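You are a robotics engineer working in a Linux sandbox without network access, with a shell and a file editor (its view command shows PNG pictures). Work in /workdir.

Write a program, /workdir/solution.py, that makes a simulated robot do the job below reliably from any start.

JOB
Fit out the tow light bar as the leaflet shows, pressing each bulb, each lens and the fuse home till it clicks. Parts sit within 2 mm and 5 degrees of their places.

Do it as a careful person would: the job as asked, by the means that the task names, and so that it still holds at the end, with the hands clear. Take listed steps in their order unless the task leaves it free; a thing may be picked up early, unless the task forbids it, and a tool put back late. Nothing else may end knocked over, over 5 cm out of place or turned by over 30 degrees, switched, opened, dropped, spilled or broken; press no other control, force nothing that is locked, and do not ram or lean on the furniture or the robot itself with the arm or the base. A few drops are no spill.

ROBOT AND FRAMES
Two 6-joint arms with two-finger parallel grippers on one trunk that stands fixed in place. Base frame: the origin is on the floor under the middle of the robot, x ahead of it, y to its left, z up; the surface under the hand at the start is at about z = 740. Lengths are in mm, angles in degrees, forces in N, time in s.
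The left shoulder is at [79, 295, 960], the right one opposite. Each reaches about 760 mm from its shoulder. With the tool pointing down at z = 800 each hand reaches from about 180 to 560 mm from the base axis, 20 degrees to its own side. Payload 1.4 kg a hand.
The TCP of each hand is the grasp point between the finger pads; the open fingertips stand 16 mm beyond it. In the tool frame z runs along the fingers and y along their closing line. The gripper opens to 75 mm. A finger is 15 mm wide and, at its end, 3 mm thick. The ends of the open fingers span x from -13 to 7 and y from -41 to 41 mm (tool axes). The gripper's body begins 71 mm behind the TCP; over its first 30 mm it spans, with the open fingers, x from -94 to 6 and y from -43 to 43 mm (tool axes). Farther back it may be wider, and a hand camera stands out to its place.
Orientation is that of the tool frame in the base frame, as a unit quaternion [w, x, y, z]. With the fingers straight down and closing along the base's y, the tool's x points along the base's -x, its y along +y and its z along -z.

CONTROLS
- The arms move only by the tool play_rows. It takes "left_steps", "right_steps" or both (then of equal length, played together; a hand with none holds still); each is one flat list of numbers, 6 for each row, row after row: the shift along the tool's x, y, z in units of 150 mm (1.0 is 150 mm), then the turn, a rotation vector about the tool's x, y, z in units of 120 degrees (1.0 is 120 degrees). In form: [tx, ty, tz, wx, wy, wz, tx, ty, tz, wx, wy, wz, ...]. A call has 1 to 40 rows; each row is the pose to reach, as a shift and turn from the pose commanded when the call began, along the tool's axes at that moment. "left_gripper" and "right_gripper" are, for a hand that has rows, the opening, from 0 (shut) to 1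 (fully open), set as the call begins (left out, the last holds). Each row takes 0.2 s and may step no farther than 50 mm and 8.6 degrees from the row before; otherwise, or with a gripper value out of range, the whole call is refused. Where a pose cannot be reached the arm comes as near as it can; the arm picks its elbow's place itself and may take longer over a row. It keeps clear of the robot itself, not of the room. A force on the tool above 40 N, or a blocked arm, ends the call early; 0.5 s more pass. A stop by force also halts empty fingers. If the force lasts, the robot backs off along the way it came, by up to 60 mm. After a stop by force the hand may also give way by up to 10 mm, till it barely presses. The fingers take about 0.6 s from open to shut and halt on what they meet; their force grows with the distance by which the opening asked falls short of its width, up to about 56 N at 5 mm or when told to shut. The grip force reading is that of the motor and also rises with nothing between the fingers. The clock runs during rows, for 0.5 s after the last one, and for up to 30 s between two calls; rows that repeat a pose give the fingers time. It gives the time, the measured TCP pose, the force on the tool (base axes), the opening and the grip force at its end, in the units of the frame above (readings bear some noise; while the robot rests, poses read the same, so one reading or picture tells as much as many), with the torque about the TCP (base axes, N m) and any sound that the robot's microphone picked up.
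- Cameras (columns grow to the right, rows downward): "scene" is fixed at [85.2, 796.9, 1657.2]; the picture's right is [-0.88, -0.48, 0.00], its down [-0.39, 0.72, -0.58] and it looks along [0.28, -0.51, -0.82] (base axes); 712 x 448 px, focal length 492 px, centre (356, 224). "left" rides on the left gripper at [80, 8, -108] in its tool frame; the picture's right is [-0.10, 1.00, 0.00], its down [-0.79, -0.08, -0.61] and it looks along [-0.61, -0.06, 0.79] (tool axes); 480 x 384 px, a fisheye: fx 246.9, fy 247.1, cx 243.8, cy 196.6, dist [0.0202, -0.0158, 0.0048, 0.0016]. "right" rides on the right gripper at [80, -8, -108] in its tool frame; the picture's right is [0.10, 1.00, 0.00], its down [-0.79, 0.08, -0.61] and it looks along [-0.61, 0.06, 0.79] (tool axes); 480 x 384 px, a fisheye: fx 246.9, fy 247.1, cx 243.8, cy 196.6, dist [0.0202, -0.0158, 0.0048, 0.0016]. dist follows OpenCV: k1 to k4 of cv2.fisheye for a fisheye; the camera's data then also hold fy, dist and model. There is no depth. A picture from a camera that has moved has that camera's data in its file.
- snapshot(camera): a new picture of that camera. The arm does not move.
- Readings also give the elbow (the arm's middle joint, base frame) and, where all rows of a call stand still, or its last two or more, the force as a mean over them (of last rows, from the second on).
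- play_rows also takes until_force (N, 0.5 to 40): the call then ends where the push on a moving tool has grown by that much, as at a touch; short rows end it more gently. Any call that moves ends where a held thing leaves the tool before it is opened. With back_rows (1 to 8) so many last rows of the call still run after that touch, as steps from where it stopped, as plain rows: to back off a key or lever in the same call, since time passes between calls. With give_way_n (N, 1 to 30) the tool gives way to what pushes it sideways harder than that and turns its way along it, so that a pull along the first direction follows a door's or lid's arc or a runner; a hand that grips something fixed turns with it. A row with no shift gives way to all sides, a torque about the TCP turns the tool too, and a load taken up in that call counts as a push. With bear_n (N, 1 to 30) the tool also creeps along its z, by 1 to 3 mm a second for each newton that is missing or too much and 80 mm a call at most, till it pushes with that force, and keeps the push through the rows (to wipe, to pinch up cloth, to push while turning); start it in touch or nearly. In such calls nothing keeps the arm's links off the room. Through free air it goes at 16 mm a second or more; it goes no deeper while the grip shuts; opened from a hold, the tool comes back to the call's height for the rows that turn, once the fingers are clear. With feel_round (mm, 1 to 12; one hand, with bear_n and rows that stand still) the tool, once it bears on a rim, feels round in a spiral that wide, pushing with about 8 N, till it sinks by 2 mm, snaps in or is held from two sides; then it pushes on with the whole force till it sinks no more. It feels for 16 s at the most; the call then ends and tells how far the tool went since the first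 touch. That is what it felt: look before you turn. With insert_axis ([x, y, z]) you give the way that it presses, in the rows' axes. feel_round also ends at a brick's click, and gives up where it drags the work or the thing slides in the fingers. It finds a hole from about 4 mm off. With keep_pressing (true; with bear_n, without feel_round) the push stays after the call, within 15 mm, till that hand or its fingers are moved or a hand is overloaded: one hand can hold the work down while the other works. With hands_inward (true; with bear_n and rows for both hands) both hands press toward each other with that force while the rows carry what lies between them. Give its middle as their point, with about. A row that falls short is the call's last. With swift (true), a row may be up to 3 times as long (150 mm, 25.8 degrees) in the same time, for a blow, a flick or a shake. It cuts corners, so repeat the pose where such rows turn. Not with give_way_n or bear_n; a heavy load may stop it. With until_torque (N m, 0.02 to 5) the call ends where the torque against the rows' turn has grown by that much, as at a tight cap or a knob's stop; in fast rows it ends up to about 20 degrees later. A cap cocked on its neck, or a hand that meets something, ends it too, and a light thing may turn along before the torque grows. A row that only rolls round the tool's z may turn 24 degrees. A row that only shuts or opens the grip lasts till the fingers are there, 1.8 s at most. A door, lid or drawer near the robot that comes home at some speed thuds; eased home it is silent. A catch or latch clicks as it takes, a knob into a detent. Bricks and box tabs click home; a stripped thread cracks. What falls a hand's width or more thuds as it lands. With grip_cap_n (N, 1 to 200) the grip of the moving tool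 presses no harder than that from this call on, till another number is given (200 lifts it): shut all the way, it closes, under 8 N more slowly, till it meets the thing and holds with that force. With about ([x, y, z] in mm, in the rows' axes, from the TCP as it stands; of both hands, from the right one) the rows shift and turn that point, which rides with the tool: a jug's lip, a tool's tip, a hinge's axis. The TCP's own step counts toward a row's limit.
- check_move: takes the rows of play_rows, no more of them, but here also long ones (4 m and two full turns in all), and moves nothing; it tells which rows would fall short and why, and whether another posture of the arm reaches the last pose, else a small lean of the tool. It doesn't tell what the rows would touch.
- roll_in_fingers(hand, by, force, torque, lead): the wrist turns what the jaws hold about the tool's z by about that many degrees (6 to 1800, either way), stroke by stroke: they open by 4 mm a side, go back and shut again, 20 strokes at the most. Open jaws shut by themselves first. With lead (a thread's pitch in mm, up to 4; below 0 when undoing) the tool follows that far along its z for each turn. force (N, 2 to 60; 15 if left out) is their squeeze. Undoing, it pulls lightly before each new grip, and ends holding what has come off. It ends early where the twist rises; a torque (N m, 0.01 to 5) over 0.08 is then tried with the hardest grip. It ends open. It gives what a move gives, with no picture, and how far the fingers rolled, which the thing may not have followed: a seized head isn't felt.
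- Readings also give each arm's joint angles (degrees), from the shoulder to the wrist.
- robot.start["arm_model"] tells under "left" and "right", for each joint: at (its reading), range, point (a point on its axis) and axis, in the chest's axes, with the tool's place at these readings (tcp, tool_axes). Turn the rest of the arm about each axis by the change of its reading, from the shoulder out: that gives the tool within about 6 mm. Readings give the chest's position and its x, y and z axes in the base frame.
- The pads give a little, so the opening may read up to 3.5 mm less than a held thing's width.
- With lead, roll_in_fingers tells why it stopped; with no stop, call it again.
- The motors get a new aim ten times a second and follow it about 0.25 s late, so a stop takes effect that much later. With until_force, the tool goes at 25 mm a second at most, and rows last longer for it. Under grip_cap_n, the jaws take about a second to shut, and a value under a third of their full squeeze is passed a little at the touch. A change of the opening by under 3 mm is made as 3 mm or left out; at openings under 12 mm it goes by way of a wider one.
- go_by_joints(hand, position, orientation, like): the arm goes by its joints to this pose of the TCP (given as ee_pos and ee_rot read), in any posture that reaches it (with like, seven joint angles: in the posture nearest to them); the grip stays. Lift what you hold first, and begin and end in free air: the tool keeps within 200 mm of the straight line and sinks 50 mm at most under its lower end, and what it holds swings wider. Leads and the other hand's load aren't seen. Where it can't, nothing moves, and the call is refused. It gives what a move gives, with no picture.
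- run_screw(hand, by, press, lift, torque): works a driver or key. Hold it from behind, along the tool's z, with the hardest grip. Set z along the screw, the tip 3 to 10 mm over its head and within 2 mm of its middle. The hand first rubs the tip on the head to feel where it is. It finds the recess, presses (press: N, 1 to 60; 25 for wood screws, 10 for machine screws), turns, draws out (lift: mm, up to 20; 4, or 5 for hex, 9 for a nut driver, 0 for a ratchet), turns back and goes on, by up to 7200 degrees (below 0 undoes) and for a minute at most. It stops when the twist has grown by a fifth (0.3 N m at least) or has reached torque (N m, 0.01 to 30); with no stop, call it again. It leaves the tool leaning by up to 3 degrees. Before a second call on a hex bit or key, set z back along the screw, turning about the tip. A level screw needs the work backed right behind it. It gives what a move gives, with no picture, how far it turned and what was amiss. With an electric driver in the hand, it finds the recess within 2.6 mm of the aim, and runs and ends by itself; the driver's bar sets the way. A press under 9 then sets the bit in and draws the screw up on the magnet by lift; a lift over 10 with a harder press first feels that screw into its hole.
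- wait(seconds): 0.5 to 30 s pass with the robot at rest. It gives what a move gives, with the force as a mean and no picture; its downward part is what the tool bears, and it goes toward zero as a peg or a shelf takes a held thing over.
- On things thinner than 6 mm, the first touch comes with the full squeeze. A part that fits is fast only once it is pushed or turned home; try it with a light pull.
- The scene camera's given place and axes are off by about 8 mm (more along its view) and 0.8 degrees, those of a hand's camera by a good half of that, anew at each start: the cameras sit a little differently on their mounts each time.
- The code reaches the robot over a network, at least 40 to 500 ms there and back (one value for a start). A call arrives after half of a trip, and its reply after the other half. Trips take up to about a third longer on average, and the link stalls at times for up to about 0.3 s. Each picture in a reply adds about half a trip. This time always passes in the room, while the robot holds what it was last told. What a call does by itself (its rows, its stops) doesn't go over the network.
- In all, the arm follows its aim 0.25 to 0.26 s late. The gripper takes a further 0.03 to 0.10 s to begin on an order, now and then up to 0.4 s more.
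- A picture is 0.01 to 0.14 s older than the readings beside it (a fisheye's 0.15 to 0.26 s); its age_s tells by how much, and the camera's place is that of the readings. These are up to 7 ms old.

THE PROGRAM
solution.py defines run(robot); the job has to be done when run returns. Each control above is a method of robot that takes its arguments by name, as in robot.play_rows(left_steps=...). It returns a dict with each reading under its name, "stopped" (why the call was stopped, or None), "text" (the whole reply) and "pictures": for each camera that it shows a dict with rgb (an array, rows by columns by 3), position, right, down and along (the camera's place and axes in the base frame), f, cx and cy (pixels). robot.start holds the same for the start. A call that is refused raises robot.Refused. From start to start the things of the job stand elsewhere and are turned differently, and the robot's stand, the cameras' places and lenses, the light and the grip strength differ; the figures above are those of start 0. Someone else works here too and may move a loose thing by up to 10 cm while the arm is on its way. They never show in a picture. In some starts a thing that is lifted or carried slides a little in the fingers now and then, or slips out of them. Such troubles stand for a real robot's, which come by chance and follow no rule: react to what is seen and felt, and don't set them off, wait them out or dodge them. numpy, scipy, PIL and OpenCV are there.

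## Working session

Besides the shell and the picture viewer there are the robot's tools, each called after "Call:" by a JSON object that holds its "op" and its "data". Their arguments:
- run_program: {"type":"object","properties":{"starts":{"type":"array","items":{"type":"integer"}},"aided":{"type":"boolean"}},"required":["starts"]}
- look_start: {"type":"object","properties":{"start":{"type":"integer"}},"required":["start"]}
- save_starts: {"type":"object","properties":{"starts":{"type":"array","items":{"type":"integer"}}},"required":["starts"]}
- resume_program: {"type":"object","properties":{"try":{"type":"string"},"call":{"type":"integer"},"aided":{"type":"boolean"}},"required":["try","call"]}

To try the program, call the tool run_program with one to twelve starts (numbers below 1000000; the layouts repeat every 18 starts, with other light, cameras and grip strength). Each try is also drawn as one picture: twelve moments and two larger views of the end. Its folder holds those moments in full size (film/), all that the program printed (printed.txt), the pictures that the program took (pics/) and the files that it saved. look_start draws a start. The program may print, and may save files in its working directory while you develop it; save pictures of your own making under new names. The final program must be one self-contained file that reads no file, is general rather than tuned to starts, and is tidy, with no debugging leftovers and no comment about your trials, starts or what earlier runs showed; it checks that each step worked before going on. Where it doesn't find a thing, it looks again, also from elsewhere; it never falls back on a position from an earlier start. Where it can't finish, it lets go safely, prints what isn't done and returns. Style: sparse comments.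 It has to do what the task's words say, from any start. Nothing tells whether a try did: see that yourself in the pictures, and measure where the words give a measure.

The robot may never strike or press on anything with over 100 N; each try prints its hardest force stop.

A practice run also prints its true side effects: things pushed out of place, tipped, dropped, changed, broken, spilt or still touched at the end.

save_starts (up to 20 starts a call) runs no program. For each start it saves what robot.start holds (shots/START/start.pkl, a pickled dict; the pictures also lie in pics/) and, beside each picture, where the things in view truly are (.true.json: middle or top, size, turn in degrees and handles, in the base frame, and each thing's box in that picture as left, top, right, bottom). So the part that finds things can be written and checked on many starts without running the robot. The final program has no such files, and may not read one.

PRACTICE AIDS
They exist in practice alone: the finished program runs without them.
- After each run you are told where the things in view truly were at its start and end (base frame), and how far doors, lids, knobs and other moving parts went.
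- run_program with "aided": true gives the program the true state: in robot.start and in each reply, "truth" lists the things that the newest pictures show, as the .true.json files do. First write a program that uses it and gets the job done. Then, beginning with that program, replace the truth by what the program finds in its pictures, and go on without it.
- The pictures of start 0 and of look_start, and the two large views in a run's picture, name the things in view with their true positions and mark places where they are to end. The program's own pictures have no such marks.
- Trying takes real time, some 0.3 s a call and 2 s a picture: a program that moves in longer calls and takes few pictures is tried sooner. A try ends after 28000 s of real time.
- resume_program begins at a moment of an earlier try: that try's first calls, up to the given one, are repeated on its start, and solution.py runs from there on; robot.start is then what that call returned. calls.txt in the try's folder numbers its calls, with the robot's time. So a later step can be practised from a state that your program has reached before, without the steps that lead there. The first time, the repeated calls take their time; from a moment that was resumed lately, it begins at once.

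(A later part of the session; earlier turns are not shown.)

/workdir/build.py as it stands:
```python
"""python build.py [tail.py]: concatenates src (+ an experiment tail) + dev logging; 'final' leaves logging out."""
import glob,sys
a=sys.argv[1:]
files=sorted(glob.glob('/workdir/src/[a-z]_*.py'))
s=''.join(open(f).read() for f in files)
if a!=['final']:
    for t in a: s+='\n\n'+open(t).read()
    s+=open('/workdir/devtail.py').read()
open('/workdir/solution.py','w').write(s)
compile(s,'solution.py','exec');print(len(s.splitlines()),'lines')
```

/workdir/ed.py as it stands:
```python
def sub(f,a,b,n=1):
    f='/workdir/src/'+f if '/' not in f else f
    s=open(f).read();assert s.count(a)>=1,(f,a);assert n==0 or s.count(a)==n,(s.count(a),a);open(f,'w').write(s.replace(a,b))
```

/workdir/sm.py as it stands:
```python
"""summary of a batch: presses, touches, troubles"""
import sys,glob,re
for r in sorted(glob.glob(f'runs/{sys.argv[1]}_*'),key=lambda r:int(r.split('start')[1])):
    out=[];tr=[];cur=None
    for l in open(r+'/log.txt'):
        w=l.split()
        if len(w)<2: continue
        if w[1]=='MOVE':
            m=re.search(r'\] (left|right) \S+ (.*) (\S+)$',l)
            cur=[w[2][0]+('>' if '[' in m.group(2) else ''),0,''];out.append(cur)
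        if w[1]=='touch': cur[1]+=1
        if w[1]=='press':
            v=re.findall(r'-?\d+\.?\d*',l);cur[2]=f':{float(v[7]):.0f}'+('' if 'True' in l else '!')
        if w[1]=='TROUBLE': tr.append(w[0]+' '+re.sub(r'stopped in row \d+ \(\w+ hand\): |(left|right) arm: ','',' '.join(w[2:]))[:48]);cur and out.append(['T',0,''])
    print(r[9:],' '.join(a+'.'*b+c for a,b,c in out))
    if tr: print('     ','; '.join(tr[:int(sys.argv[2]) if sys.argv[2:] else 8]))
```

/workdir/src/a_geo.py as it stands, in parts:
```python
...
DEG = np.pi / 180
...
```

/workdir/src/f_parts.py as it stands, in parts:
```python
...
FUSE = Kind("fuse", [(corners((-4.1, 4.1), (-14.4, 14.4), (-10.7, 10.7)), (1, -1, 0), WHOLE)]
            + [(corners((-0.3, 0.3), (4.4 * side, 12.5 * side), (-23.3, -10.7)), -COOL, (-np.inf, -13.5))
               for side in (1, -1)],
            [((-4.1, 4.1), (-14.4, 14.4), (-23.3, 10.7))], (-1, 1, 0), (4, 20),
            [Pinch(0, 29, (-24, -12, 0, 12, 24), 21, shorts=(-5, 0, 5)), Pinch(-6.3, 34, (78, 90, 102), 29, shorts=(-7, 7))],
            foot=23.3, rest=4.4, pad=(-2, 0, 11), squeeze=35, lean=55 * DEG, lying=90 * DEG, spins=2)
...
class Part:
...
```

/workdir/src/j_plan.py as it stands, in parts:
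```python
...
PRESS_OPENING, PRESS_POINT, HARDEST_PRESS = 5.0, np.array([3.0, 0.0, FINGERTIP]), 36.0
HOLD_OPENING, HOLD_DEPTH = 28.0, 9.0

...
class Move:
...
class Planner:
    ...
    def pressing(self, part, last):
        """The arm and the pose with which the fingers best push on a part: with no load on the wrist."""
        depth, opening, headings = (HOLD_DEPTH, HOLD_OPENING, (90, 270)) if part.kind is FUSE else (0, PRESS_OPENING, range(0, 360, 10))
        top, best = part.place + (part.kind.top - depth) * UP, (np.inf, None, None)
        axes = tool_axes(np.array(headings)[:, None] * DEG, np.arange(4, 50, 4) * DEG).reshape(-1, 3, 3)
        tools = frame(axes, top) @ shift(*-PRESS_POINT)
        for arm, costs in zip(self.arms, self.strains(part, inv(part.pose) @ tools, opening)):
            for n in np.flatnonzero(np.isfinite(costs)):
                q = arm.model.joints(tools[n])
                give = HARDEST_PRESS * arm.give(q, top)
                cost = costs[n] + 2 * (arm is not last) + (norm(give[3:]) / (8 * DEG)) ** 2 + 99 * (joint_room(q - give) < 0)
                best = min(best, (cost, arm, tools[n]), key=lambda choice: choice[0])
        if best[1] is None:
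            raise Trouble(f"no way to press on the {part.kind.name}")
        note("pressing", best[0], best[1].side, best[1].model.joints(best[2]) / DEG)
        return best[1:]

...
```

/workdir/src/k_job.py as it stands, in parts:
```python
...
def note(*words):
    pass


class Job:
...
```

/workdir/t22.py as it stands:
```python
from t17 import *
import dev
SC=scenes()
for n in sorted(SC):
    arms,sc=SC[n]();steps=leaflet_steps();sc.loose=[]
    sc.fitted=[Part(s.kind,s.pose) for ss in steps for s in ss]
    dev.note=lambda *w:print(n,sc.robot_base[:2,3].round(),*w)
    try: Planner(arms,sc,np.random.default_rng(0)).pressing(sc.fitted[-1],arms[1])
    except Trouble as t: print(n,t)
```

```bash
cd /workdir && python - <<'EOF'
from ed import sub
sub('j_plan.py','''        depth, opening, headings = (HOLD_DEPTH, HOLD_OPENING, (90, 270)) if part.kind is FUSE else (0, PRESS_OPENING, range(0, 360, 10))
''','''        depth, opening, step = (HOLD_DEPTH, HOLD_OPENING, 90) if part.kind is FUSE else (0, PRESS_OPENING, 10)
''')
sub('j_plan.py','np.array(headings)[:, None] * DEG','np.arange(0, 360, step)[:, None] * DEG')
sub('j_plan.py','28.0, 9.0','40.0, 9.0')
sub('j_plan.py','''                best = min(best, (cost, arm''','''                cost += WIDE_COST * (part.kind is FUSE) * abs(tools[n, 1, 1])
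                best = min(best, (cost, arm''')
sub('j_plan.py','''HOLD_OPENING, HOLD_DEPTH =''','''WIDE_COST = 4
HOLD_OPENING, HOLD_DEPTH =''')
EOF
python t22.py
cat > x8.py <<'EOF'
# experiment: the fuse alone
_begin = Job.begin
def begin(self):
    global WIDE_COST
    _begin(self)
    self.scene.fitted += [Part(s.kind, s.pose) for s in self.steps[4]]
    self.steps = self.steps[-1:]
    self.planner.rescuing = lambda steps: Move(np.inf)
    WIDE_COST = 6 if int(abs(self.arms[0].robot.start['left_ee_pos'][0] * 10)) % 2 else -20
    note("WIDE_COST", WIDE_COST)
    return True
Job.begin = begin
EOF
python build.py x8.py
```

```text
0 [-560. -187.] pressing 7.636531175958798 right [ 28.39  34.73 -46.65 -52.18 -13.4   22.26]
1 [-510. -335.] pressing 2.6165651849132217 left [-25.94  37.39 -48.56 -69.85 -11.96  57.66]
2 [-511.  -34.] pressing 0.9867767859646932 right [ 12.1   42.23 -58.27 -71.7   12.48 -77.91]
3 [-509.   13.] pressing 1.1500642334230744 right [  5.85  46.17 -65.09 -67.65  13.72 -84.89]
4 [-508.   67.] pressing 1.1602035881681163 right [  0.08  45.59 -63.91 -70.49  11.24 -88.57]
5 [-508.   74.] pressing 4.029659453887444 right [ -0.88  40.51 -55.8  -67.82  -0.22  -2.47]
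6 [-559.   15.] pressing 4.39979818345924 right [  3.67  38.82 -52.42 -59.13   1.28   3.11]
7 [-511.   14.] pressing 1.2536566380122491 right [  6.29  42.83 -59.53 -73.33  11.78 -83.8 ]
8 [-560. -135.] pressing 6.310620473446175 right [ 23.08  36.13 -48.63 -55.01 -10.74  19.51]
9 [-558.  -83.] pressing 5.168104407401158 right [ 15.87  37.13 -49.86 -57.6   -4.42  15.39]
10 [-510. -137.] pressing 0.8478754745049127 right [ 23.53  37.8  -49.6  -70.49  13.31 -68.36]
11 [-513.  163.] pressing 1.532785208662096 right [-12.71  39.96 -54.35 -74.37 -16.18  76.89]
12 [-514.  -32.] pressing 4.229524619274715 right [  9.75  36.12 -48.56 -72.61  -0.11   9.77]
13 [-556.   15.] pressing 1.4939303432722983 right [  5.09  36.9  -47.46 -73.08  13.8  -82.01]
14 [-561.   12.] pressing 4.40146515243696 right [  5.22  37.78 -50.48 -60.65  -2.08   1.83]
15 [-510.   66.] pressing 1.4918523522715903 right [ -2.03  42.89 -59.81 -74.01 -12.7   88.33]
16 [-508.  268.] pressing 1.0527905449075614 right [-24.59  36.26 -47.01 -71.04 -16.29  68.08]
17 [-562.  217.] pressing 5.183511702402431 right [-19.02  36.9  -49.08 -56.82   7.36 -16.1 ]
1882 lines
```

Call:
{"op": "run_program", "data": {"starts": [0,1,2,5,6,8,9,11,12,14,16,17], "aided": true}}

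```text
start 0: the program ran to its end; ended at 208 s after 107 calls; force stops 0; side effects: none; picture: runs/022_start0/film.png
truly, at the start (base frame, mm): reflector cup middle [312.0, 411.0, 748.0], turned 3.0 degrees; reflector cup middle [544.0, 541.0, 748.0], turned 148.0 degrees; reflector cup middle [641.0, -21.0, 748.0], turned -170.0 degrees; reflector cup middle [731.0, 508.0, 748.0], turned 50.0 degrees; reflector cup middle [675.0, -232.0, 748.0], turned 155.0 degrees; push-in bulb middle [497.0, 237.0, 751.0], turned 118.0 degrees; amber beehive lens middle [506.0, -215.0, 768.0], turned -60.0 degrees; push-in bulb middle [491.0, 407.0, 754.0], turned 76.0 degrees; red beehive lens middle [314.0, 627.0, 768.0], turned 15.0 degrees; push-in bulb middle [482.0, 36.0, 751.0], turned 126.0 degrees; white beehive lens middle [608.0, -320.0, 768.0], turned 53.0 degrees; push-in bulb middle [259.0, 33.0, 751.0], turned -168.0 degrees; red beehive lens middle [234.0, -112.0, 768.0], turned 120.0 degrees; push-in bulb middle [494.0, 116.0, 751.0], turned 76.0 degrees; amber beehive lens middle [343.0, 235.0, 768.0], turned -100.0 degrees; green fuse middle [349.0, 10.0, 744.0], turned 22.0 degrees
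truly, at the end (base frame, mm): reflector cup middle [312.0, 411.0, 748.0], turned 3.0 degrees; reflector cup middle [544.0, 541.0, 748.0], turned 148.0 degrees; reflector cup middle [641.0, -21.0, 748.0], turned -170.0 degrees; reflector cup middle [731.0, 508.0, 748.0], turned 50.0 degrees; reflector cup middle [675.0, -232.0, 748.0], turned 155.0 degrees; push-in bulb middle [497.0, 237.0, 751.0], turned 118.0 degrees; amber beehive lens middle [506.0, -215.0, 768.0], turned -60.0 degrees; push-in bulb middle [491.0, 407.0, 754.0], turned 76.0 degrees; red beehive lens middle [314.0, 627.0, 768.0], turned 15.0 degrees; push-in bulb middle [482.0, 36.0, 751.0], turned 126.0 degrees; white beehive lens middle [608.0, -320.0, 768.0], turned 53.0 degrees; red beehive lens middle [234.0, -112.0, 768.0], turned 120.0 degrees; push-in bulb middle [494.0, 116.0, 751.0], turned 76.0 degrees; amber beehive lens middle [343.0, 235.0, 768.0], turned -100.0 degrees; green fuse middle [560.0, -60.0, 797.0], turned 89.0 degrees

start 1: the program ran to its end; ended at 305 s after 144 calls; force stops 0; side effects: none; picture: runs/022_start1/film.png
truly, at the start (base frame, mm): reflector cup middle [231.0, 609.0, 748.0], turned -102.0 degrees; reflector cup middle [440.0, 565.0, 748.0], turned 28.0 degrees; reflector cup middle [314.0, 64.0, 748.0], turned -89.0 degrees; reflector cup middle [462.0, 664.0, 748.0], turned 46.0 degrees; reflector cup middle [475.0, 18.0, 748.0], turned -54.0 degrees; push-in bulb middle [523.0, 586.0, 751.0], turned -21.0 degrees; amber beehive lens middle [629.0, -106.0, 768.0], turned -108.0 degrees; push-in bulb middle [567.0, 256.0, 751.0], turned -90.0 degrees; red beehive lens middle [324.0, 478.0, 768.0], turned 1.0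 degrees; push-in bulb middle [389.0, 88.0, 751.0], turned -158.0 degrees; white beehive lens middle [508.0, -137.0, 768.0], turned 68.0 degrees; push-in bulb middle [325.0, 204.0, 751.0], turned -174.0 degrees; red beehive lens middle [259.0, 222.0, 768.0], turned -5.0 degrees; push-in bulb middle [322.0, 294.0, 751.0], turned -109.0 degrees; amber beehive lens middle [589.0, 564.0, 768.0], turned 31.0 degrees; green fuse middle [554.0, -18.0, 744.0], turned -27.0 degrees
truly, at the end (base frame, mm): reflector cup middle [231.0, 609.0, 748.0], turned -102.0 degrees; reflector cup middle [440.0, 565.0, 748.0], turned 28.0 degrees; reflector cup middle [314.0, 64.0, 748.0], turned -89.0 degrees; reflector cup middle [462.0, 664.0, 748.0], turned 46.0 degrees; reflector cup middle [475.0, 18.0, 748.0], turned -54.0 degrees; push-in bulb middle [523.0, 586.0, 751.0], turned -21.0 degrees; amber beehive lens middle [629.0, -106.0, 768.0], turned -108.0 degrees; push-in bulb middle [567.0, 256.0, 751.0], turned -90.0 degrees; red beehive lens middle [324.0, 478.0, 768.0], turned 1.0 degrees; push-in bulb middle [389.0, 88.0, 751.0], turned -158.0 degrees; white beehive lens middle [508.0, -137.0, 768.0], turned 68.0 degrees; push-in bulb middle [325.0, 204.0, 751.0], turned -174.0 degrees; red beehive lens middle [259.0, 222.0, 768.0], turned -5.0 degrees; push-in bulb middle [322.0, 294.0, 751.0], turned -109.0 degrees; amber beehive lens middle [589.0, 564.0, 768.0], turned 31.0 degrees; green fuse middle [510.0, 90.0, 797.0], turned 90.0 degrees

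start 2: the program ran to its end; ended at 247 s after 126 calls; force stops 0; side effects: none; picture: runs/022_start2/film.png
truly, at the start (base frame, mm): reflector cup middle [302.0, 140.0, 748.0], turned 113.0 degrees; reflector cup middle [323.0, 393.0, 748.0], turned 40.0 degrees; reflector cup middle [285.0, -217.0, 748.0], turned -139.0 degrees; reflector cup middle [632.0, 475.0, 748.0], turned -122.0 degrees; reflector cup middle [380.0, -300.0, 748.0], turned 81.0 degrees; push-in bulb middle [400.0, 16.0, 751.0], turned -119.0 degrees; amber beehive lens middle [482.0, -462.0, 768.0], turned -180.0 degrees; push-in bulb middle [343.0, 6.0, 751.0], turned 122.0 degrees; red beehive lens middle [606.0, 338.0, 768.0], turned -179.0 degrees; push-in bulb middle [299.0, -128.0, 751.0], turned -115.0 degrees; white beehive lens middle [385.0, -211.0, 768.0], turned -81.0 degrees; push-in bulb middle [289.0, -365.0, 751.0], turned -135.0 degrees; red beehive lens middle [636.0, -304.0, 768.0], turned -59.0 degrees; push-in bulb middle [567.0, -5.0, 751.0], turned -26.0 degrees; amber beehive lens middle [274.0, 217.0, 768.0], turned -7.0 degrees; green fuse middle [594.0, -128.0, 744.0], turned 129.0 degrees
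truly, at the end (base frame, mm): reflector cup middle [323.0, 393.0, 748.0], turned 40.0 degrees; reflector cup middle [285.0, -217.0, 748.0], turned -139.0 degrees; reflector cup middle [632.0, 475.0, 748.0], turned -122.0 degrees; reflector cup middle [380.0, -300.0, 748.0], turned 81.0 degrees; amber beehive lens middle [482.0, -462.0, 768.0], turned -180.0 degrees; red beehive lens middle [606.0, 338.0, 768.0], turned -179.0 degrees; push-in bulb middle [289.0, -365.0, 751.0], turned -135.0 degrees; red beehive lens middle [636.0, -304.0, 768.0], turned -59.0 degrees; push-in bulb middle [567.0, -5.0, 751.0], turned -26.0 degrees; green fuse middle [510.0, -210.0, 797.0], turned 90.0 degrees

start 5: the program ran to its end; ended at 324 s after 135 calls; force stops 0; side effects: none; picture: runs/022_start5/film.png
truly, at the start (base frame, mm): reflector cup middle [301.0, 120.0, 748.0], turned -136.0 degrees; reflector cup middle [250.0, 298.0, 748.0], turned 86.0 degrees; reflector cup middle [319.0, -305.0, 748.0], turned 146.0 degrees; reflector cup middle [626.0, 257.0, 748.0], turned 90.0 degrees; reflector cup middle [323.0, -214.0, 748.0], turned 75.0 degrees; push-in bulb middle [258.0, 202.0, 751.0], turned 50.0 degrees; amber beehive lens middle [417.0, -480.0, 768.0], turned -15.0 degrees; push-in bulb middle [422.0, 118.0, 751.0], turned -74.0 degrees; red beehive lens middle [306.0, -115.0, 768.0], turned -8.0 degrees; push-in bulb middle [442.0, -332.0, 751.0], turned 121.0 degrees; white beehive lens middle [396.0, -401.0, 768.0], turned -9.0 degrees; push-in bulb middle [563.0, -134.0, 751.0], turned -108.0 degrees; red beehive lens middle [576.0, -431.0, 768.0], turned 80.0 degrees; push-in bulb middle [436.0, 43.0, 751.0], turned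 113.0 degrees; amber beehive lens middle [452.0, 352.0, 768.0], turned -156.0 degrees; green fuse middle [586.0, -201.0, 744.0], turned -1.0 degrees
truly, at the end (base frame, mm): reflector cup middle [301.0, 120.0, 748.0], turned -136.0 degrees; reflector cup middle [250.0, 298.0, 748.0], turned 86.0 degrees; reflector cup middle [319.0, -305.0, 748.0], turned 146.0 degrees; reflector cup middle [626.0, 257.0, 748.0], turned 90.0 degrees; reflector cup middle [323.0, -214.0, 748.0], turned 75.0 degrees; push-in bulb middle [258.0, 202.0, 751.0], turned 50.0 degrees; amber beehive lens middle [417.0, -480.0, 768.0], turned -15.0 degrees; push-in bulb middle [422.0, 118.0, 751.0], turned -74.0 degrees; red beehive lens middle [306.0, -115.0, 768.0], turned -8.0 degrees; push-in bulb middle [442.0, -332.0, 751.0], turned 121.0 degrees; white beehive lens middle [396.0, -401.0, 768.0], turned -9.0 degrees; push-in bulb middle [569.0, -136.0, 751.0], turned -41.0 degrees; red beehive lens middle [576.0, -431.0, 768.0], turned 80.0 degrees; push-in bulb middle [436.0, 43.0, 751.0], turned 113.0 degrees; amber beehive lens middle [452.0, 352.0, 768.0], turned -156.0 degrees; green fuse middle [510.0, -310.0, 798.0], turned 89.0 degrees

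start 6: the program ran to its end; ended at 273 s after 133 calls; force stops 0; side effects: none; picture: runs/022_start6/film.png
truly, at the start (base frame, mm): reflector cup middle [314.0, 269.0, 748.0], turned -140.0 degrees; reflector cup middle [602.0, 434.0, 748.0], turned 167.0 degrees; reflector cup middle [563.0, -367.0, 748.0], turned -9.0 degrees; reflector cup middle [464.0, 410.0, 748.0], turned 28.0 degrees; reflector cup middle [626.0, -280.0, 748.0], turned -21.0 degrees; push-in bulb middle [307.0, 50.0, 751.0], turned 121.0 degrees; amber beehive lens middle [342.0, -186.0, 768.0], turned 171.0 degrees; push-in bulb middle [353.0, 84.0, 751.0], turned 178.0 degrees; red beehive lens middle [523.0, 259.0, 768.0], turned 21.0 degrees; push-in bulb middle [313.0, -31.0, 751.0], turned 47.0 degrees; white beehive lens middle [299.0, -272.0, 768.0], turned 162.0 degrees; push-in bulb middle [302.0, 203.0, 751.0], turned 117.0 degrees; red beehive lens middle [657.0, -456.0, 768.0], turned -63.0 degrees; push-in bulb middle [629.0, -1.0, 751.0], turned 33.0 degrees; amber beehive lens middle [614.0, 246.0, 768.0], turned -67.0 degrees; green fuse middle [367.0, -90.0, 744.0], turned 140.0 degrees
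truly, at the end (base frame, mm): reflector cup middle [314.0, 269.0, 748.0], turned -140.0 degrees; reflector cup middle [602.0, 434.0, 748.0], turned 167.0 degrees; reflector cup middle [563.0, -367.0, 748.0], turned -9.0 degrees; reflector cup middle [464.0, 410.0, 748.0], turned 28.0 degrees; reflector cup middle [626.0, -280.0, 748.0], turned -21.0 degrees; push-in bulb middle [307.0, 50.0, 751.0], turned 121.0 degrees; amber beehive lens middle [342.0, -186.0, 768.0], turned 171.0 degrees; push-in bulb middle [353.0, 84.0, 751.0], turned 178.0 degrees; red beehive lens middle [523.0, 259.0, 768.0], turned 21.0 degrees; push-in bulb middle [313.0, -31.0, 751.0], turned 47.0 degrees; white beehive lens middle [299.0, -272.0, 768.0], turned 162.0 degrees; push-in bulb middle [302.0, 203.0, 751.0], turned 117.0 degrees; red beehive lens middle [657.0, -456.0, 768.0], turned -63.0 degrees; push-in bulb middle [629.0, -1.0, 751.0], turned 33.0 degrees; amber beehive lens middle [614.0, 246.0, 768.0], turned -67.0 degrees; green fuse middle [560.0, -260.0, 797.0], turned 89.0 degrees

start 8: the program ran to its end; ended at 297 s after 133 calls; force stops 0; side effects: none; picture: runs/022_start8/film.png
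truly, at the start (base frame, mm): reflector cup middle [612.0, 418.0, 748.0], turned -75.0 degrees; reflector cup middle [389.0, 368.0, 748.0], turned -67.0 degrees; reflector cup middle [687.0, -168.0, 748.0], turned -158.0 degrees; reflector cup middle [624.0, 570.0, 748.0], turned -71.0 degrees; reflector cup middle [532.0, -360.0, 748.0], turned -35.0 degrees; push-in bulb middle [622.0, 106.0, 751.0], turned 66.0 degrees; amber beehive lens middle [423.0, -336.0, 768.0], turned -1.0 degrees; push-in bulb middle [485.0, 33.0, 751.0], turned 115.0 degrees; red beehive lens middle [467.0, 345.0, 768.0], turned -88.0 degrees; push-in bulb middle [363.0, 52.0, 751.0], turned 146.0 degrees; white beehive lens middle [376.0, -190.0, 768.0], turned -66.0 degrees; push-in bulb middle [640.0, 309.0, 751.0], turned 34.0 degrees; red beehive lens middle [340.0, 197.0, 768.0], turned -72.0 degrees; push-in bulb middle [519.0, -225.0, 751.0], turned -142.0 degrees; amber beehive lens middle [371.0, 522.0, 768.0], turned 93.0 degrees; green fuse middle [336.0, -21.0, 744.0], turned -74.0 degrees
truly, at the end (base frame, mm): reflector cup middle [612.0, 418.0, 748.0], turned -75.0 degrees; reflector cup middle [389.0, 368.0, 748.0], turned -67.0 degrees; reflector cup middle [687.0, -168.0, 748.0], turned -158.0 degrees; reflector cup middle [624.0, 570.0, 748.0], turned -71.0 degrees; reflector cup middle [532.0, -360.0, 748.0], turned -35.0 degrees; push-in bulb middle [622.0, 106.0, 751.0], turned 66.0 degrees; amber beehive lens middle [423.0, -336.0, 768.0], turned -1.0 degrees; push-in bulb middle [485.0, 33.0, 751.0], turned 115.0 degrees; red beehive lens middle [467.0, 345.0, 768.0], turned -88.0 degrees; push-in bulb middle [363.0, 52.0, 751.0], turned 146.0 degrees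; white beehive lens middle [376.0, -190.0, 768.0], turned -66.0 degrees; push-in bulb middle [640.0, 309.0, 751.0], turned 34.0 degrees; red beehive lens middle [340.0, 197.0, 768.0], turned -72.0 degrees; push-in bulb middle [519.0, -225.0, 751.0], turned -142.0 degrees; amber beehive lens middle [371.0, 522.0, 768.0], turned 93.0 degrees; green fuse middle [560.0, -110.0, 798.0], turned 90.0 degrees

start 9: the program ran to its end; ended at 250 s after 130 calls; force stops 0; side effects: none; picture: runs/022_start9/film.png
truly, at the start (base frame, mm): reflector cup middle [336.0, 501.0, 748.0], turned 96.0 degrees; reflector cup middle [398.0, 377.0, 748.0], turned 148.0 degrees; reflector cup middle [503.0, -269.0, 748.0], turned 52.0 degrees; reflector cup middle [623.0, 543.0, 748.0], turned 37.0 degrees; reflector cup middle [685.0, -355.0, 748.0], turned 7.0 degrees; push-in bulb middle [492.0, 44.0, 751.0], turned -48.0 degrees; amber beehive lens middle [267.0, -218.0, 768.0], turned 85.0 degrees; push-in bulb middle [392.0, 133.0, 751.0], turned 25.0 degrees; red beehive lens middle [612.0, 395.0, 768.0], turned 24.0 degrees; push-in bulb middle [398.0, 269.0, 751.0], turned -176.0 degrees; white beehive lens middle [398.0, -306.0, 768.0], turned 163.0 degrees; push-in bulb middle [349.0, -167.0, 751.0], turned 135.0 degrees; red beehive lens middle [455.0, -181.0, 768.0], turned 8.0 degrees; push-in bulb middle [602.0, -242.0, 751.0], turned 13.0 degrees; amber beehive lens middle [292.0, 199.0, 768.0], turned -144.0 degrees; green fuse middle [331.0, -49.0, 744.0], turned -61.0 degrees
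truly, at the end (base frame, mm): reflector cup middle [336.0, 501.0, 748.0], turned 96.0 degrees; reflector cup middle [398.0, 377.0, 748.0], turned 148.0 degrees; reflector cup middle [503.0, -269.0, 748.0], turned 52.0 degrees; reflector cup middle [623.0, 543.0, 748.0], turned 37.0 degrees; reflector cup middle [685.0, -355.0, 748.0], turned 7.0 degrees; push-in bulb middle [492.0, 44.0, 751.0], turned -48.0 degrees; amber beehive lens middle [267.0, -218.0, 768.0], turned 85.0 degrees; push-in bulb middle [392.0, 133.0, 751.0], turned 25.0 degrees; red beehive lens middle [612.0, 395.0, 768.0], turned 24.0 degrees; push-in bulb middle [398.0, 269.0, 751.0], turned -176.0 degrees; white beehive lens middle [398.0, -306.0, 768.0], turned 163.0 degrees; push-in bulb middle [349.0, -167.0, 751.0], turned 135.0 degrees; red beehive lens middle [455.0, -181.0, 768.0], turned 8.0 degrees; push-in bulb middle [602.0, -242.0, 751.0], turned 13.0 degrees

start 11: the program ran to its end; ended at 358 s after 166 calls; force stops 0; side effects: none; picture: runs/022_start11/film.png
truly, at the start (base frame, mm): reflector cup middle [509.0, 115.0, 748.0], turned 9.0 degrees; reflector cup middle [296.0, 0.0, 748.0], turned -87.0 degrees; reflector cup middle [380.0, -562.0, 748.0], turned -29.0 degrees; reflector cup middle [391.0, 161.0, 748.0], turned -113.0 degrees; reflector cup middle [479.0, -624.0, 748.0], turned -82.0 degrees; push-in bulb middle [258.0, -311.0, 751.0], turned -158.0 degrees; amber beehive lens middle [257.0, -478.0, 768.0], turned 123.0 degrees; push-in bulb middle [411.0, -3.0, 751.0], turned -148.0 degrees; red beehive lens middle [276.0, -156.0, 768.0], turned -90.0 degrees; push-in bulb middle [587.0, -175.0, 751.0], turned -26.0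 degrees; white beehive lens middle [487.0, -475.0, 768.0], turned 80.0 degrees; push-in bulb middle [416.0, -372.0, 751.0], turned 147.0 degrees; red beehive lens middle [704.0, -466.0, 768.0], turned -62.0 degrees; push-in bulb middle [255.0, -253.0, 751.0], turned 173.0 degrees; amber beehive lens middle [512.0, 200.0, 768.0], turned 119.0 degrees; green fuse middle [354.0, -148.0, 744.0], turned -85.0 degrees
truly, at the end (base frame, mm): reflector cup middle [509.0, 115.0, 748.0], turned 9.0 degrees; reflector cup middle [296.0, 0.0, 748.0], turned -87.0 degrees; reflector cup middle [380.0, -562.0, 748.0], turned -29.0 degrees; reflector cup middle [391.0, 161.0, 748.0], turned -113.0 degrees; reflector cup middle [479.0, -624.0, 748.0], turned -82.0 degrees; push-in bulb middle [258.0, -311.0, 751.0], turned -158.0 degrees; amber beehive lens middle [257.0, -478.0, 768.0], turned 123.0 degrees; push-in bulb middle [411.0, -3.0, 751.0], turned -148.0 degrees; red beehive lens middle [276.0, -156.0, 768.0], turned -90.0 degrees; push-in bulb middle [587.0, -175.0, 751.0], turned -26.0 degrees; white beehive lens middle [487.0, -475.0, 768.0], turned 80.0 degrees; push-in bulb middle [416.0, -372.0, 751.0], turned 147.0 degrees; red beehive lens middle [704.0, -466.0, 768.0], turned -62.0 degrees; push-in bulb middle [255.0, -253.0, 751.0], turned 173.0 degrees; amber beehive lens middle [512.0, 200.0, 768.0], turned 119.0 degrees; green fuse middle [510.0, -410.0, 797.0], turned 90.0 degrees

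start 12: the program ran to its end; ended at 250 s after 135 calls; force stops 0; side effects: none; picture: runs/022_start12/film.png
truly, at the start (base frame, mm): reflector cup middle [491.0, 408.0, 748.0], turned 21.0 degrees; reflector cup middle [322.0, 18.0, 748.0], turned -88.0 degrees; reflector cup middle [177.0, -196.0, 748.0], turned 18.0 degrees; reflector cup middle [585.0, 445.0, 748.0], turned 47.0 degrees; reflector cup middle [286.0, -159.0, 748.0], turned 25.0 degrees; push-in bulb middle [279.0, 169.0, 751.0], turned 95.0 degrees; amber beehive lens middle [704.0, -403.0, 768.0], turned 162.0 degrees; push-in bulb middle [440.0, -86.0, 751.0], turned 59.0 degrees; red beehive lens middle [312.0, 385.0, 768.0], turned 94.0 degrees; push-in bulb middle [294.0, -57.0, 751.0], turned 161.0 degrees; white beehive lens middle [345.0, -453.0, 768.0], turned 17.0 degrees; push-in bulb middle [208.0, 94.0, 751.0], turned -137.0 degrees; red beehive lens middle [514.0, -299.0, 768.0], turned -18.0 degrees; push-in bulb middle [289.0, 243.0, 751.0], turned 136.0 degrees; amber beehive lens middle [610.0, 186.0, 768.0], turned -155.0 degrees; green fuse middle [419.0, -312.0, 744.0], turned 30.0 degrees
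truly, at the end (base frame, mm): reflector cup middle [491.0, 408.0, 748.0], turned 21.0 degrees; reflector cup middle [585.0, 445.0, 748.0], turned 47.0 degrees; reflector cup middle [286.0, -159.0, 748.0], turned 25.0 degrees; amber beehive lens middle [704.0, -403.0, 768.0], turned 162.0 degrees; push-in bulb middle [440.0, -86.0, 751.0], turned 59.0 degrees; red beehive lens middle [312.0, 385.0, 768.0], turned 94.0 degrees; white beehive lens middle [345.0, -453.0, 768.0], turned 17.0 degrees; red beehive lens middle [514.0, -299.0, 768.0], turned -18.0 degrees; amber beehive lens middle [610.0, 186.0, 768.0], turned -155.0 degrees; green fuse middle [510.0, -210.0, 797.0], turned 90.0 degrees

start 14: the program ran to its end; ended at 266 s after 134 calls; force stops 0; side effects: none; picture: runs/022_start14/film.png
truly, at the start (base frame, mm): reflector cup middle [657.0, 323.0, 748.0], turned 119.0 degrees; reflector cup middle [325.0, 380.0, 748.0], turned -70.0 degrees; reflector cup middle [474.0, -269.0, 748.0], turned 21.0 degrees; reflector cup middle [479.0, 230.0, 748.0], turned -150.0 degrees; reflector cup middle [278.0, -273.0, 748.0], turned -92.0 degrees; push-in bulb middle [383.0, -279.0, 751.0], turned -124.0 degrees; amber beehive lens middle [495.0, -411.0, 768.0], turned 41.0 degrees; push-in bulb middle [336.0, 134.0, 751.0], turned -177.0 degrees; red beehive lens middle [572.0, 265.0, 768.0], turned -47.0 degrees; push-in bulb middle [336.0, -57.0, 751.0], turned 89.0 degrees; white beehive lens middle [515.0, -530.0, 768.0], turned 83.0 degrees; push-in bulb middle [492.0, 55.0, 751.0], turned -142.0 degrees; red beehive lens middle [304.0, -152.0, 768.0], turned 42.0 degrees; push-in bulb middle [393.0, -158.0, 751.0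], turned -109.0 degrees; amber beehive lens middle [415.0, 337.0, 768.0], turned 60.0 degrees; green fuse middle [635.0, -89.0, 744.0], turned 156.0 degrees
truly, at the end (base frame, mm): reflector cup middle [657.0, 323.0, 748.0], turned 119.0 degrees; reflector cup middle [325.0, 380.0, 748.0], turned -70.0 degrees; reflector cup middle [474.0, -269.0, 748.0], turned 21.0 degrees; reflector cup middle [479.0, 230.0, 748.0], turned -150.0 degrees; reflector cup middle [278.0, -273.0, 748.0], turned -92.0 degrees; push-in bulb middle [383.0, -279.0, 751.0], turned -124.0 degrees; amber beehive lens middle [495.0, -411.0, 768.0], turned 41.0 degrees; push-in bulb middle [336.0, 134.0, 751.0], turned -177.0 degrees; red beehive lens middle [572.0, 265.0, 768.0], turned -47.0 degrees; push-in bulb middle [336.0, -57.0, 751.0], turned 89.0 degrees; white beehive lens middle [515.0, -530.0, 768.0], turned 83.0 degrees; push-in bulb middle [492.0, 55.0, 751.0], turned -142.0 degrees; red beehive lens middle [304.0, -152.0, 768.0], turned 42.0 degrees; push-in bulb middle [393.0, -158.0, 751.0], turned -109.0 degrees; amber beehive lens middle [415.0, 337.0, 768.0], turned 60.0 degrees; green fuse middle [560.0, -260.0, 797.0], turned 90.0 degrees

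start 16: the program ran to its end; ended at 582 s after 272 calls; force stops 0; side effects: none; picture: runs/022_start16/film.png
truly, at the start (base frame, mm): reflector cup middle [242.0, 43.0, 748.0], turned 47.0 degrees; reflector cup middle [477.0, 69.0, 748.0], turned -15.0 degrees; reflector cup middle [566.0, -625.0, 748.0], turned 172.0 degrees; reflector cup middle [649.0, -111.0, 748.0], turned 173.0 degrees; reflector cup middle [579.0, -714.0, 748.0], turned 118.0 degrees; push-in bulb middle [298.0, -402.0, 751.0], turned -146.0 degrees; amber beehive lens middle [225.0, -562.0, 768.0], turned -85.0 degrees; push-in bulb middle [576.0, -308.0, 751.0], turned 20.0 degrees; red beehive lens middle [584.0, 88.0, 768.0], turned 43.0 degrees; push-in bulb middle [441.0, -145.0, 751.0], turned -62.0 degrees; white beehive lens middle [339.0, -625.0, 768.0], turned 33.0 degrees; push-in bulb middle [480.0, -584.0, 751.0], turned 41.0 degrees; red beehive lens middle [414.0, -508.0, 768.0], turned -1.0 degrees; push-in bulb middle [341.0, -493.0, 751.0], turned 14.0 degrees; amber beehive lens middle [206.0, -120.0, 768.0], turned 174.0 degrees; green fuse middle [576.0, -142.0, 744.0], turned 62.0 degrees
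truly, at the end (base frame, mm): reflector cup middle [242.0, 43.0, 748.0], turned 47.0 degrees; reflector cup middle [477.0, 69.0, 748.0], turned -15.0 degrees; reflector cup middle [566.0, -625.0, 748.0], turned 172.0 degrees; reflector cup middle [649.0, -111.0, 748.0], turned 173.0 degrees; reflector cup middle [579.0, -714.0, 748.0], turned 118.0 degrees; push-in bulb middle [298.0, -402.0, 751.0], turned -146.0 degrees; amber beehive lens middle [225.0, -562.0, 768.0], turned -85.0 degrees; push-in bulb middle [576.0, -308.0, 751.0], turned 20.0 degrees; red beehive lens middle [584.0, 88.0, 768.0], turned 43.0 degrees; push-in bulb middle [441.0, -145.0, 751.0], turned -62.0 degrees; white beehive lens middle [339.0, -625.0, 768.0], turned 33.0 degrees; push-in bulb middle [480.0, -584.0, 751.0], turned 41.0 degrees; red beehive lens middle [414.0, -508.0, 768.0], turned -1.0 degrees; push-in bulb middle [341.0, -493.0, 751.0], turned 14.0 degrees; amber beehive lens middle [206.0, -120.0, 768.0], turned 174.0 degrees; green fuse middle [510.0, -510.0, 798.0], turned 90.0 degrees

start 17: the program ran to its end; ended at 343 s after 145 calls; force stops 0; side effects: none; picture: runs/022_start17/film.png
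truly, at the start (base frame, mm): reflector cup middle [554.0, 72.0, 748.0], turned 66.0 degrees; reflector cup middle [477.0, 162.0, 748.0], turned -169.0 degrees; reflector cup middle [505.0, -525.0, 748.0], turned 93.0 degrees; reflector cup middle [468.0, 98.0, 748.0], turned 98.0 degrees; reflector cup middle [424.0, -553.0, 748.0], turned 110.0 degrees; push-in bulb middle [292.0, -62.0, 751.0], turned 16.0 degrees; amber beehive lens middle [534.0, -636.0, 768.0], turned 4.0 degrees; push-in bulb middle [371.0, -49.0, 751.0], turned -177.0 degrees; red beehive lens middle [494.0, 267.0, 768.0], turned 2.0 degrees; push-in bulb middle [486.0, -261.0, 751.0], turned 179.0 degrees; white beehive lens middle [324.0, -230.0, 768.0], turned -48.0 degrees; push-in bulb middle [622.0, -355.0, 751.0], turned 102.0 degrees; red beehive lens middle [283.0, -447.0, 768.0], turned -16.0 degrees; push-in bulb middle [493.0, -109.0, 751.0], turned 91.0 degrees; amber beehive lens middle [352.0, -117.0, 768.0], turned 88.0 degrees; green fuse middle [623.0, -288.0, 744.0], turned -180.0 degrees
truly, at the end (base frame, mm): reflector cup middle [554.0, 72.0, 748.0], turned 66.0 degrees; reflector cup middle [477.0, 162.0, 748.0], turned -169.0 degrees; reflector cup middle [505.0, -525.0, 748.0], turned 93.0 degrees; reflector cup middle [468.0, 98.0, 748.0], turned 98.0 degrees; reflector cup middle [424.0, -553.0, 748.0], turned 110.0 degrees; push-in bulb middle [292.0, -62.0, 751.0], turned 16.0 degrees; amber beehive lens middle [534.0, -636.0, 768.0], turned 4.0 degrees; push-in bulb middle [371.0, -49.0, 751.0], turned -177.0 degrees; red beehive lens middle [494.0, 267.0, 768.0], turned 2.0 degrees; push-in bulb middle [486.0, -261.0, 751.0], turned 179.0 degrees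; white beehive lens middle [324.0, -230.0, 768.0], turned -48.0 degrees; push-in bulb middle [622.0, -355.0, 751.0], turned 102.0 degrees; red beehive lens middle [283.0, -447.0, 768.0], turned -16.0 degrees; push-in bulb middle [493.0, -109.0, 751.0], turned 91.0 degrees; amber beehive lens middle [352.0, -117.0, 768.0], turned 88.0 degrees; green fuse middle [560.0, -460.0, 797.0], turned 90.0 degrees
```

```bash
cd /workdir; python sm.py 022; for r in runs/022_*; do echo "== $r $(grep WIDE $r/log.txt)"; grep " end \| contact \| pressing" $r/log.txt | cut -c1-100; grep " press " $r/log.txt | awk '{printf "%s %s %s %s|", $3,$4,$5,$6}'; echo; done
```

```text
start0 f:10
start1 f> f.:15
start2 f> f:15
start5 f> f:14
start6 f..:34
start8 f> f:19
start9 f> f:15
start11 f> f:16
start12 f:18 T
      113 the arm was blocked (hand on something outside);
start14 f> f:14
start16 f> f:9
      87 the left camera does not make out the bar; 154 the left camera does not make out the bar
start17 f> f:10
== runs/022_start0 66 WIDE_COST 6
87 end [0.1 -0.8 44.5] 3.70
91 pressing 9.63 right [28.4 34.8 -46.8 -52.1 -13.4 22.4]
99 contact right 28.00 [-0.2 0.3 -0.4] 28.30
8.00 [-1.9 1.5 -4.2]|12.00 [-3.1 1.0 -10.0]|
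== runs/022_start1 66 WIDE_COST 6
125 end [-0.8 0.4 42.3] 0.40
129 pressing 0.62 left [-25.9 37.3 -48.3 -70.2 -12.1 57.7]
135 contact left 12.00 [0.9 0.2 1.2] 8.30
8.00 [0.2 -0.9 -0.7]|12.00 [0.5 -0.2 -2.3]|16.00 [0.1 -0.7 -4.6]|
== runs/022_start11 77 WIDE_COST 6
127 end [1.1 -0.9 46.2] 4.80
131 pressing 1.49 right [-12.8 40.1 -54.6 -74.3 -16.1 76.8]
138 contact right 16.00 [1.0 -0.3 -1.6] 8.10
149 pressing 3.97 right [-14.3 39.1 -52.8 -75.7 -12.2 75.4]
158 contact right 12.00 [0.7 -0.6 1.9] 8.10
8.00 [0.6 -0.5 -7.7]|12.00 [-0.1 -0.2 -9.4]|16.00 [-0.4 -0.2 -11.1]|20.00 [-0.8 0.1 -11.5]|24.00 [-2.4 0.5 -13.0]|28.00 [-4.1 1.3 -15.4]|32.00 [-5.5 1.5 -18.4]|8.00 [0.1 -0.2 0.8]|12.00 [-0.2 -0.5 -0.9]|16.00 [-0.8 -0.8 -3.2]|
== runs/022_start12 71 WIDE_COST -20
95 end [0.6 0.4 46.0] 4.40
99 pressing -19.76 right [9.8 36.3 -48.5 -72.7 -0.1 9.5]
105 contact right 12.00 [-0.3 0.2 -1.6] 28.50
118 pressing -14.48 right [10.4 44.7 -64.8 -57.0 -1.6 9.6]
126 contact right 20.00 [-0.6 -0.4 -1.0] 28.20
8.00 [-1.3 -0.6 -7.5]|12.00 [-1.8 -0.7 -8.2]|16.00 [-2.5 -1.4 -9.1]|20.00 [-3.4 -1.1 -9.7]|24.00 [-5.1 -1.9 -10.8]|28.00 [-7.7 -3.3 -14.9]|32.00 [-8.8 -3.2 -15.5]|8.00 [-1.6 -1.9 -1.3]|12.00 [-2.2 -2.0 -1.3]|16.00 [-2.8 -3.3 -1.8]|20.00 [-4.1 -3.7 -5.0]|
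== runs/022_start14 71 WIDE_COST 6
116 end [-0.5 -0.5 44.4] 5.00
120 pressing 6.40 right [5.2 37.9 -50.8 -60.4 -2.1 1.9]
126 contact right 16.00 [-1.6 -0.1 -2.5] 28.50
8.00 [-2.2 -0.4 -5.1]|12.00 [-2.6 -0.1 -7.4]|16.00 [-2.8 -0.6 -12.1]|
== runs/022_start16 207 WIDE_COST 6
253 end [0.2 0.5 44.6] 2.90
257 pressing 1.15 right [-24.5 36.1 -46.6 -71.4 -16.5 68.2]
265 contact right 16.00 [0.9 0.0 -1.5] 8.30
8.00 [0.0 0.1 -6.0]|12.00 [-0.5 0.2 -10.6]|
== runs/022_start17 81 WIDE_COST 6
125 end [0.1 -0.9 44.5] -0.10
129 pressing 6.38 right [-11.1 32.4 -42.6 -70.1 -34.2 78.3]
138 contact right 36.00 [0.9 -0.2 -0.2] 8.10
8.00 [-0.1 0.8 -4.7]|12.00 [-0.4 1.0 -10.6]|
== runs/022_start2 63 WIDE_COST -20
106 end [0.9 -0.7 44.1] 5.00
110 pressing -19.95 right [10.8 43.3 -60.5 -61.3 -1.5 10.3]
118 contact right 12.00 [1.0 0.5 0.5] 28.10
8.00 [0.3 -0.3 -0.9]|12.00 [-0.0 0.3 -2.9]|16.00 [-0.6 0.6 -7.8]|
== runs/022_start5 71 WIDE_COST 6
116 end [-0.1 -0.2 41.9] 1.30
120 pressing 6.03 right [-0.9 39.6 -54.3 -69.0 -0.2 -2.4]
127 contact right 12.00 [-0.3 -0.6 -0.3] 28.40
8.00 [-1.0 0.5 -0.6]|12.00 [-1.7 0.7 -0.8]|16.00 [-1.9 0.3 -3.1]|
== runs/022_start6 71 WIDE_COST 6
111 end [-2.3 -1.2 44.4] -0.10
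115 pressing 6.40 right [3.7 38.4 -51.9 -59.3 1.3 3.3]
120 contact right 16.00 [-0.1 0.2 -1.2] 29.20
8.00 [-0.8 0.0 -2.9]|12.00 [-1.4 -0.1 -3.7]|16.00 [-1.3 0.1 -5.0]|20.00 [-1.7 -0.0 -6.1]|24.00 [-4.0 0.0 -8.5]|28.00 [-4.2 -1.1 -10.3]|32.00 [-6.5 -1.2 -15.5]|36.00 [-7.1 -1.0 -23.6]|
== runs/022_start8 67 WIDE_COST -20
110 end [0.9 -0.4 47.7] 4.10
114 pressing -17.69 right [23.1 36.2 -48.6 -55.1 -10.8 19.3]
123 contact right 24.00 [-1.1 0.1 0.5] 28.60
8.00 [-2.1 0.5 -5.6]|12.00 [-2.4 -0.0 -7.8]|16.00 [-3.8 1.6 -9.3]|20.00 [-4.9 -0.2 -13.3]|
== runs/022_start9 69 WIDE_COST -20
112 end [0.3 -0.2 44.2] 4.80
116 pressing -18.83 right [15.8 37.2 -50.0 -57.5 -4.3 15.3]
121 contact right 20.00 [-0.8 -0.4 -0.9] 28.50
8.00 [-1.8 0.2 -3.4]|12.00 [-2.6 0.3 -5.8]|16.00 [-3.1 0.2 -10.1]|
```

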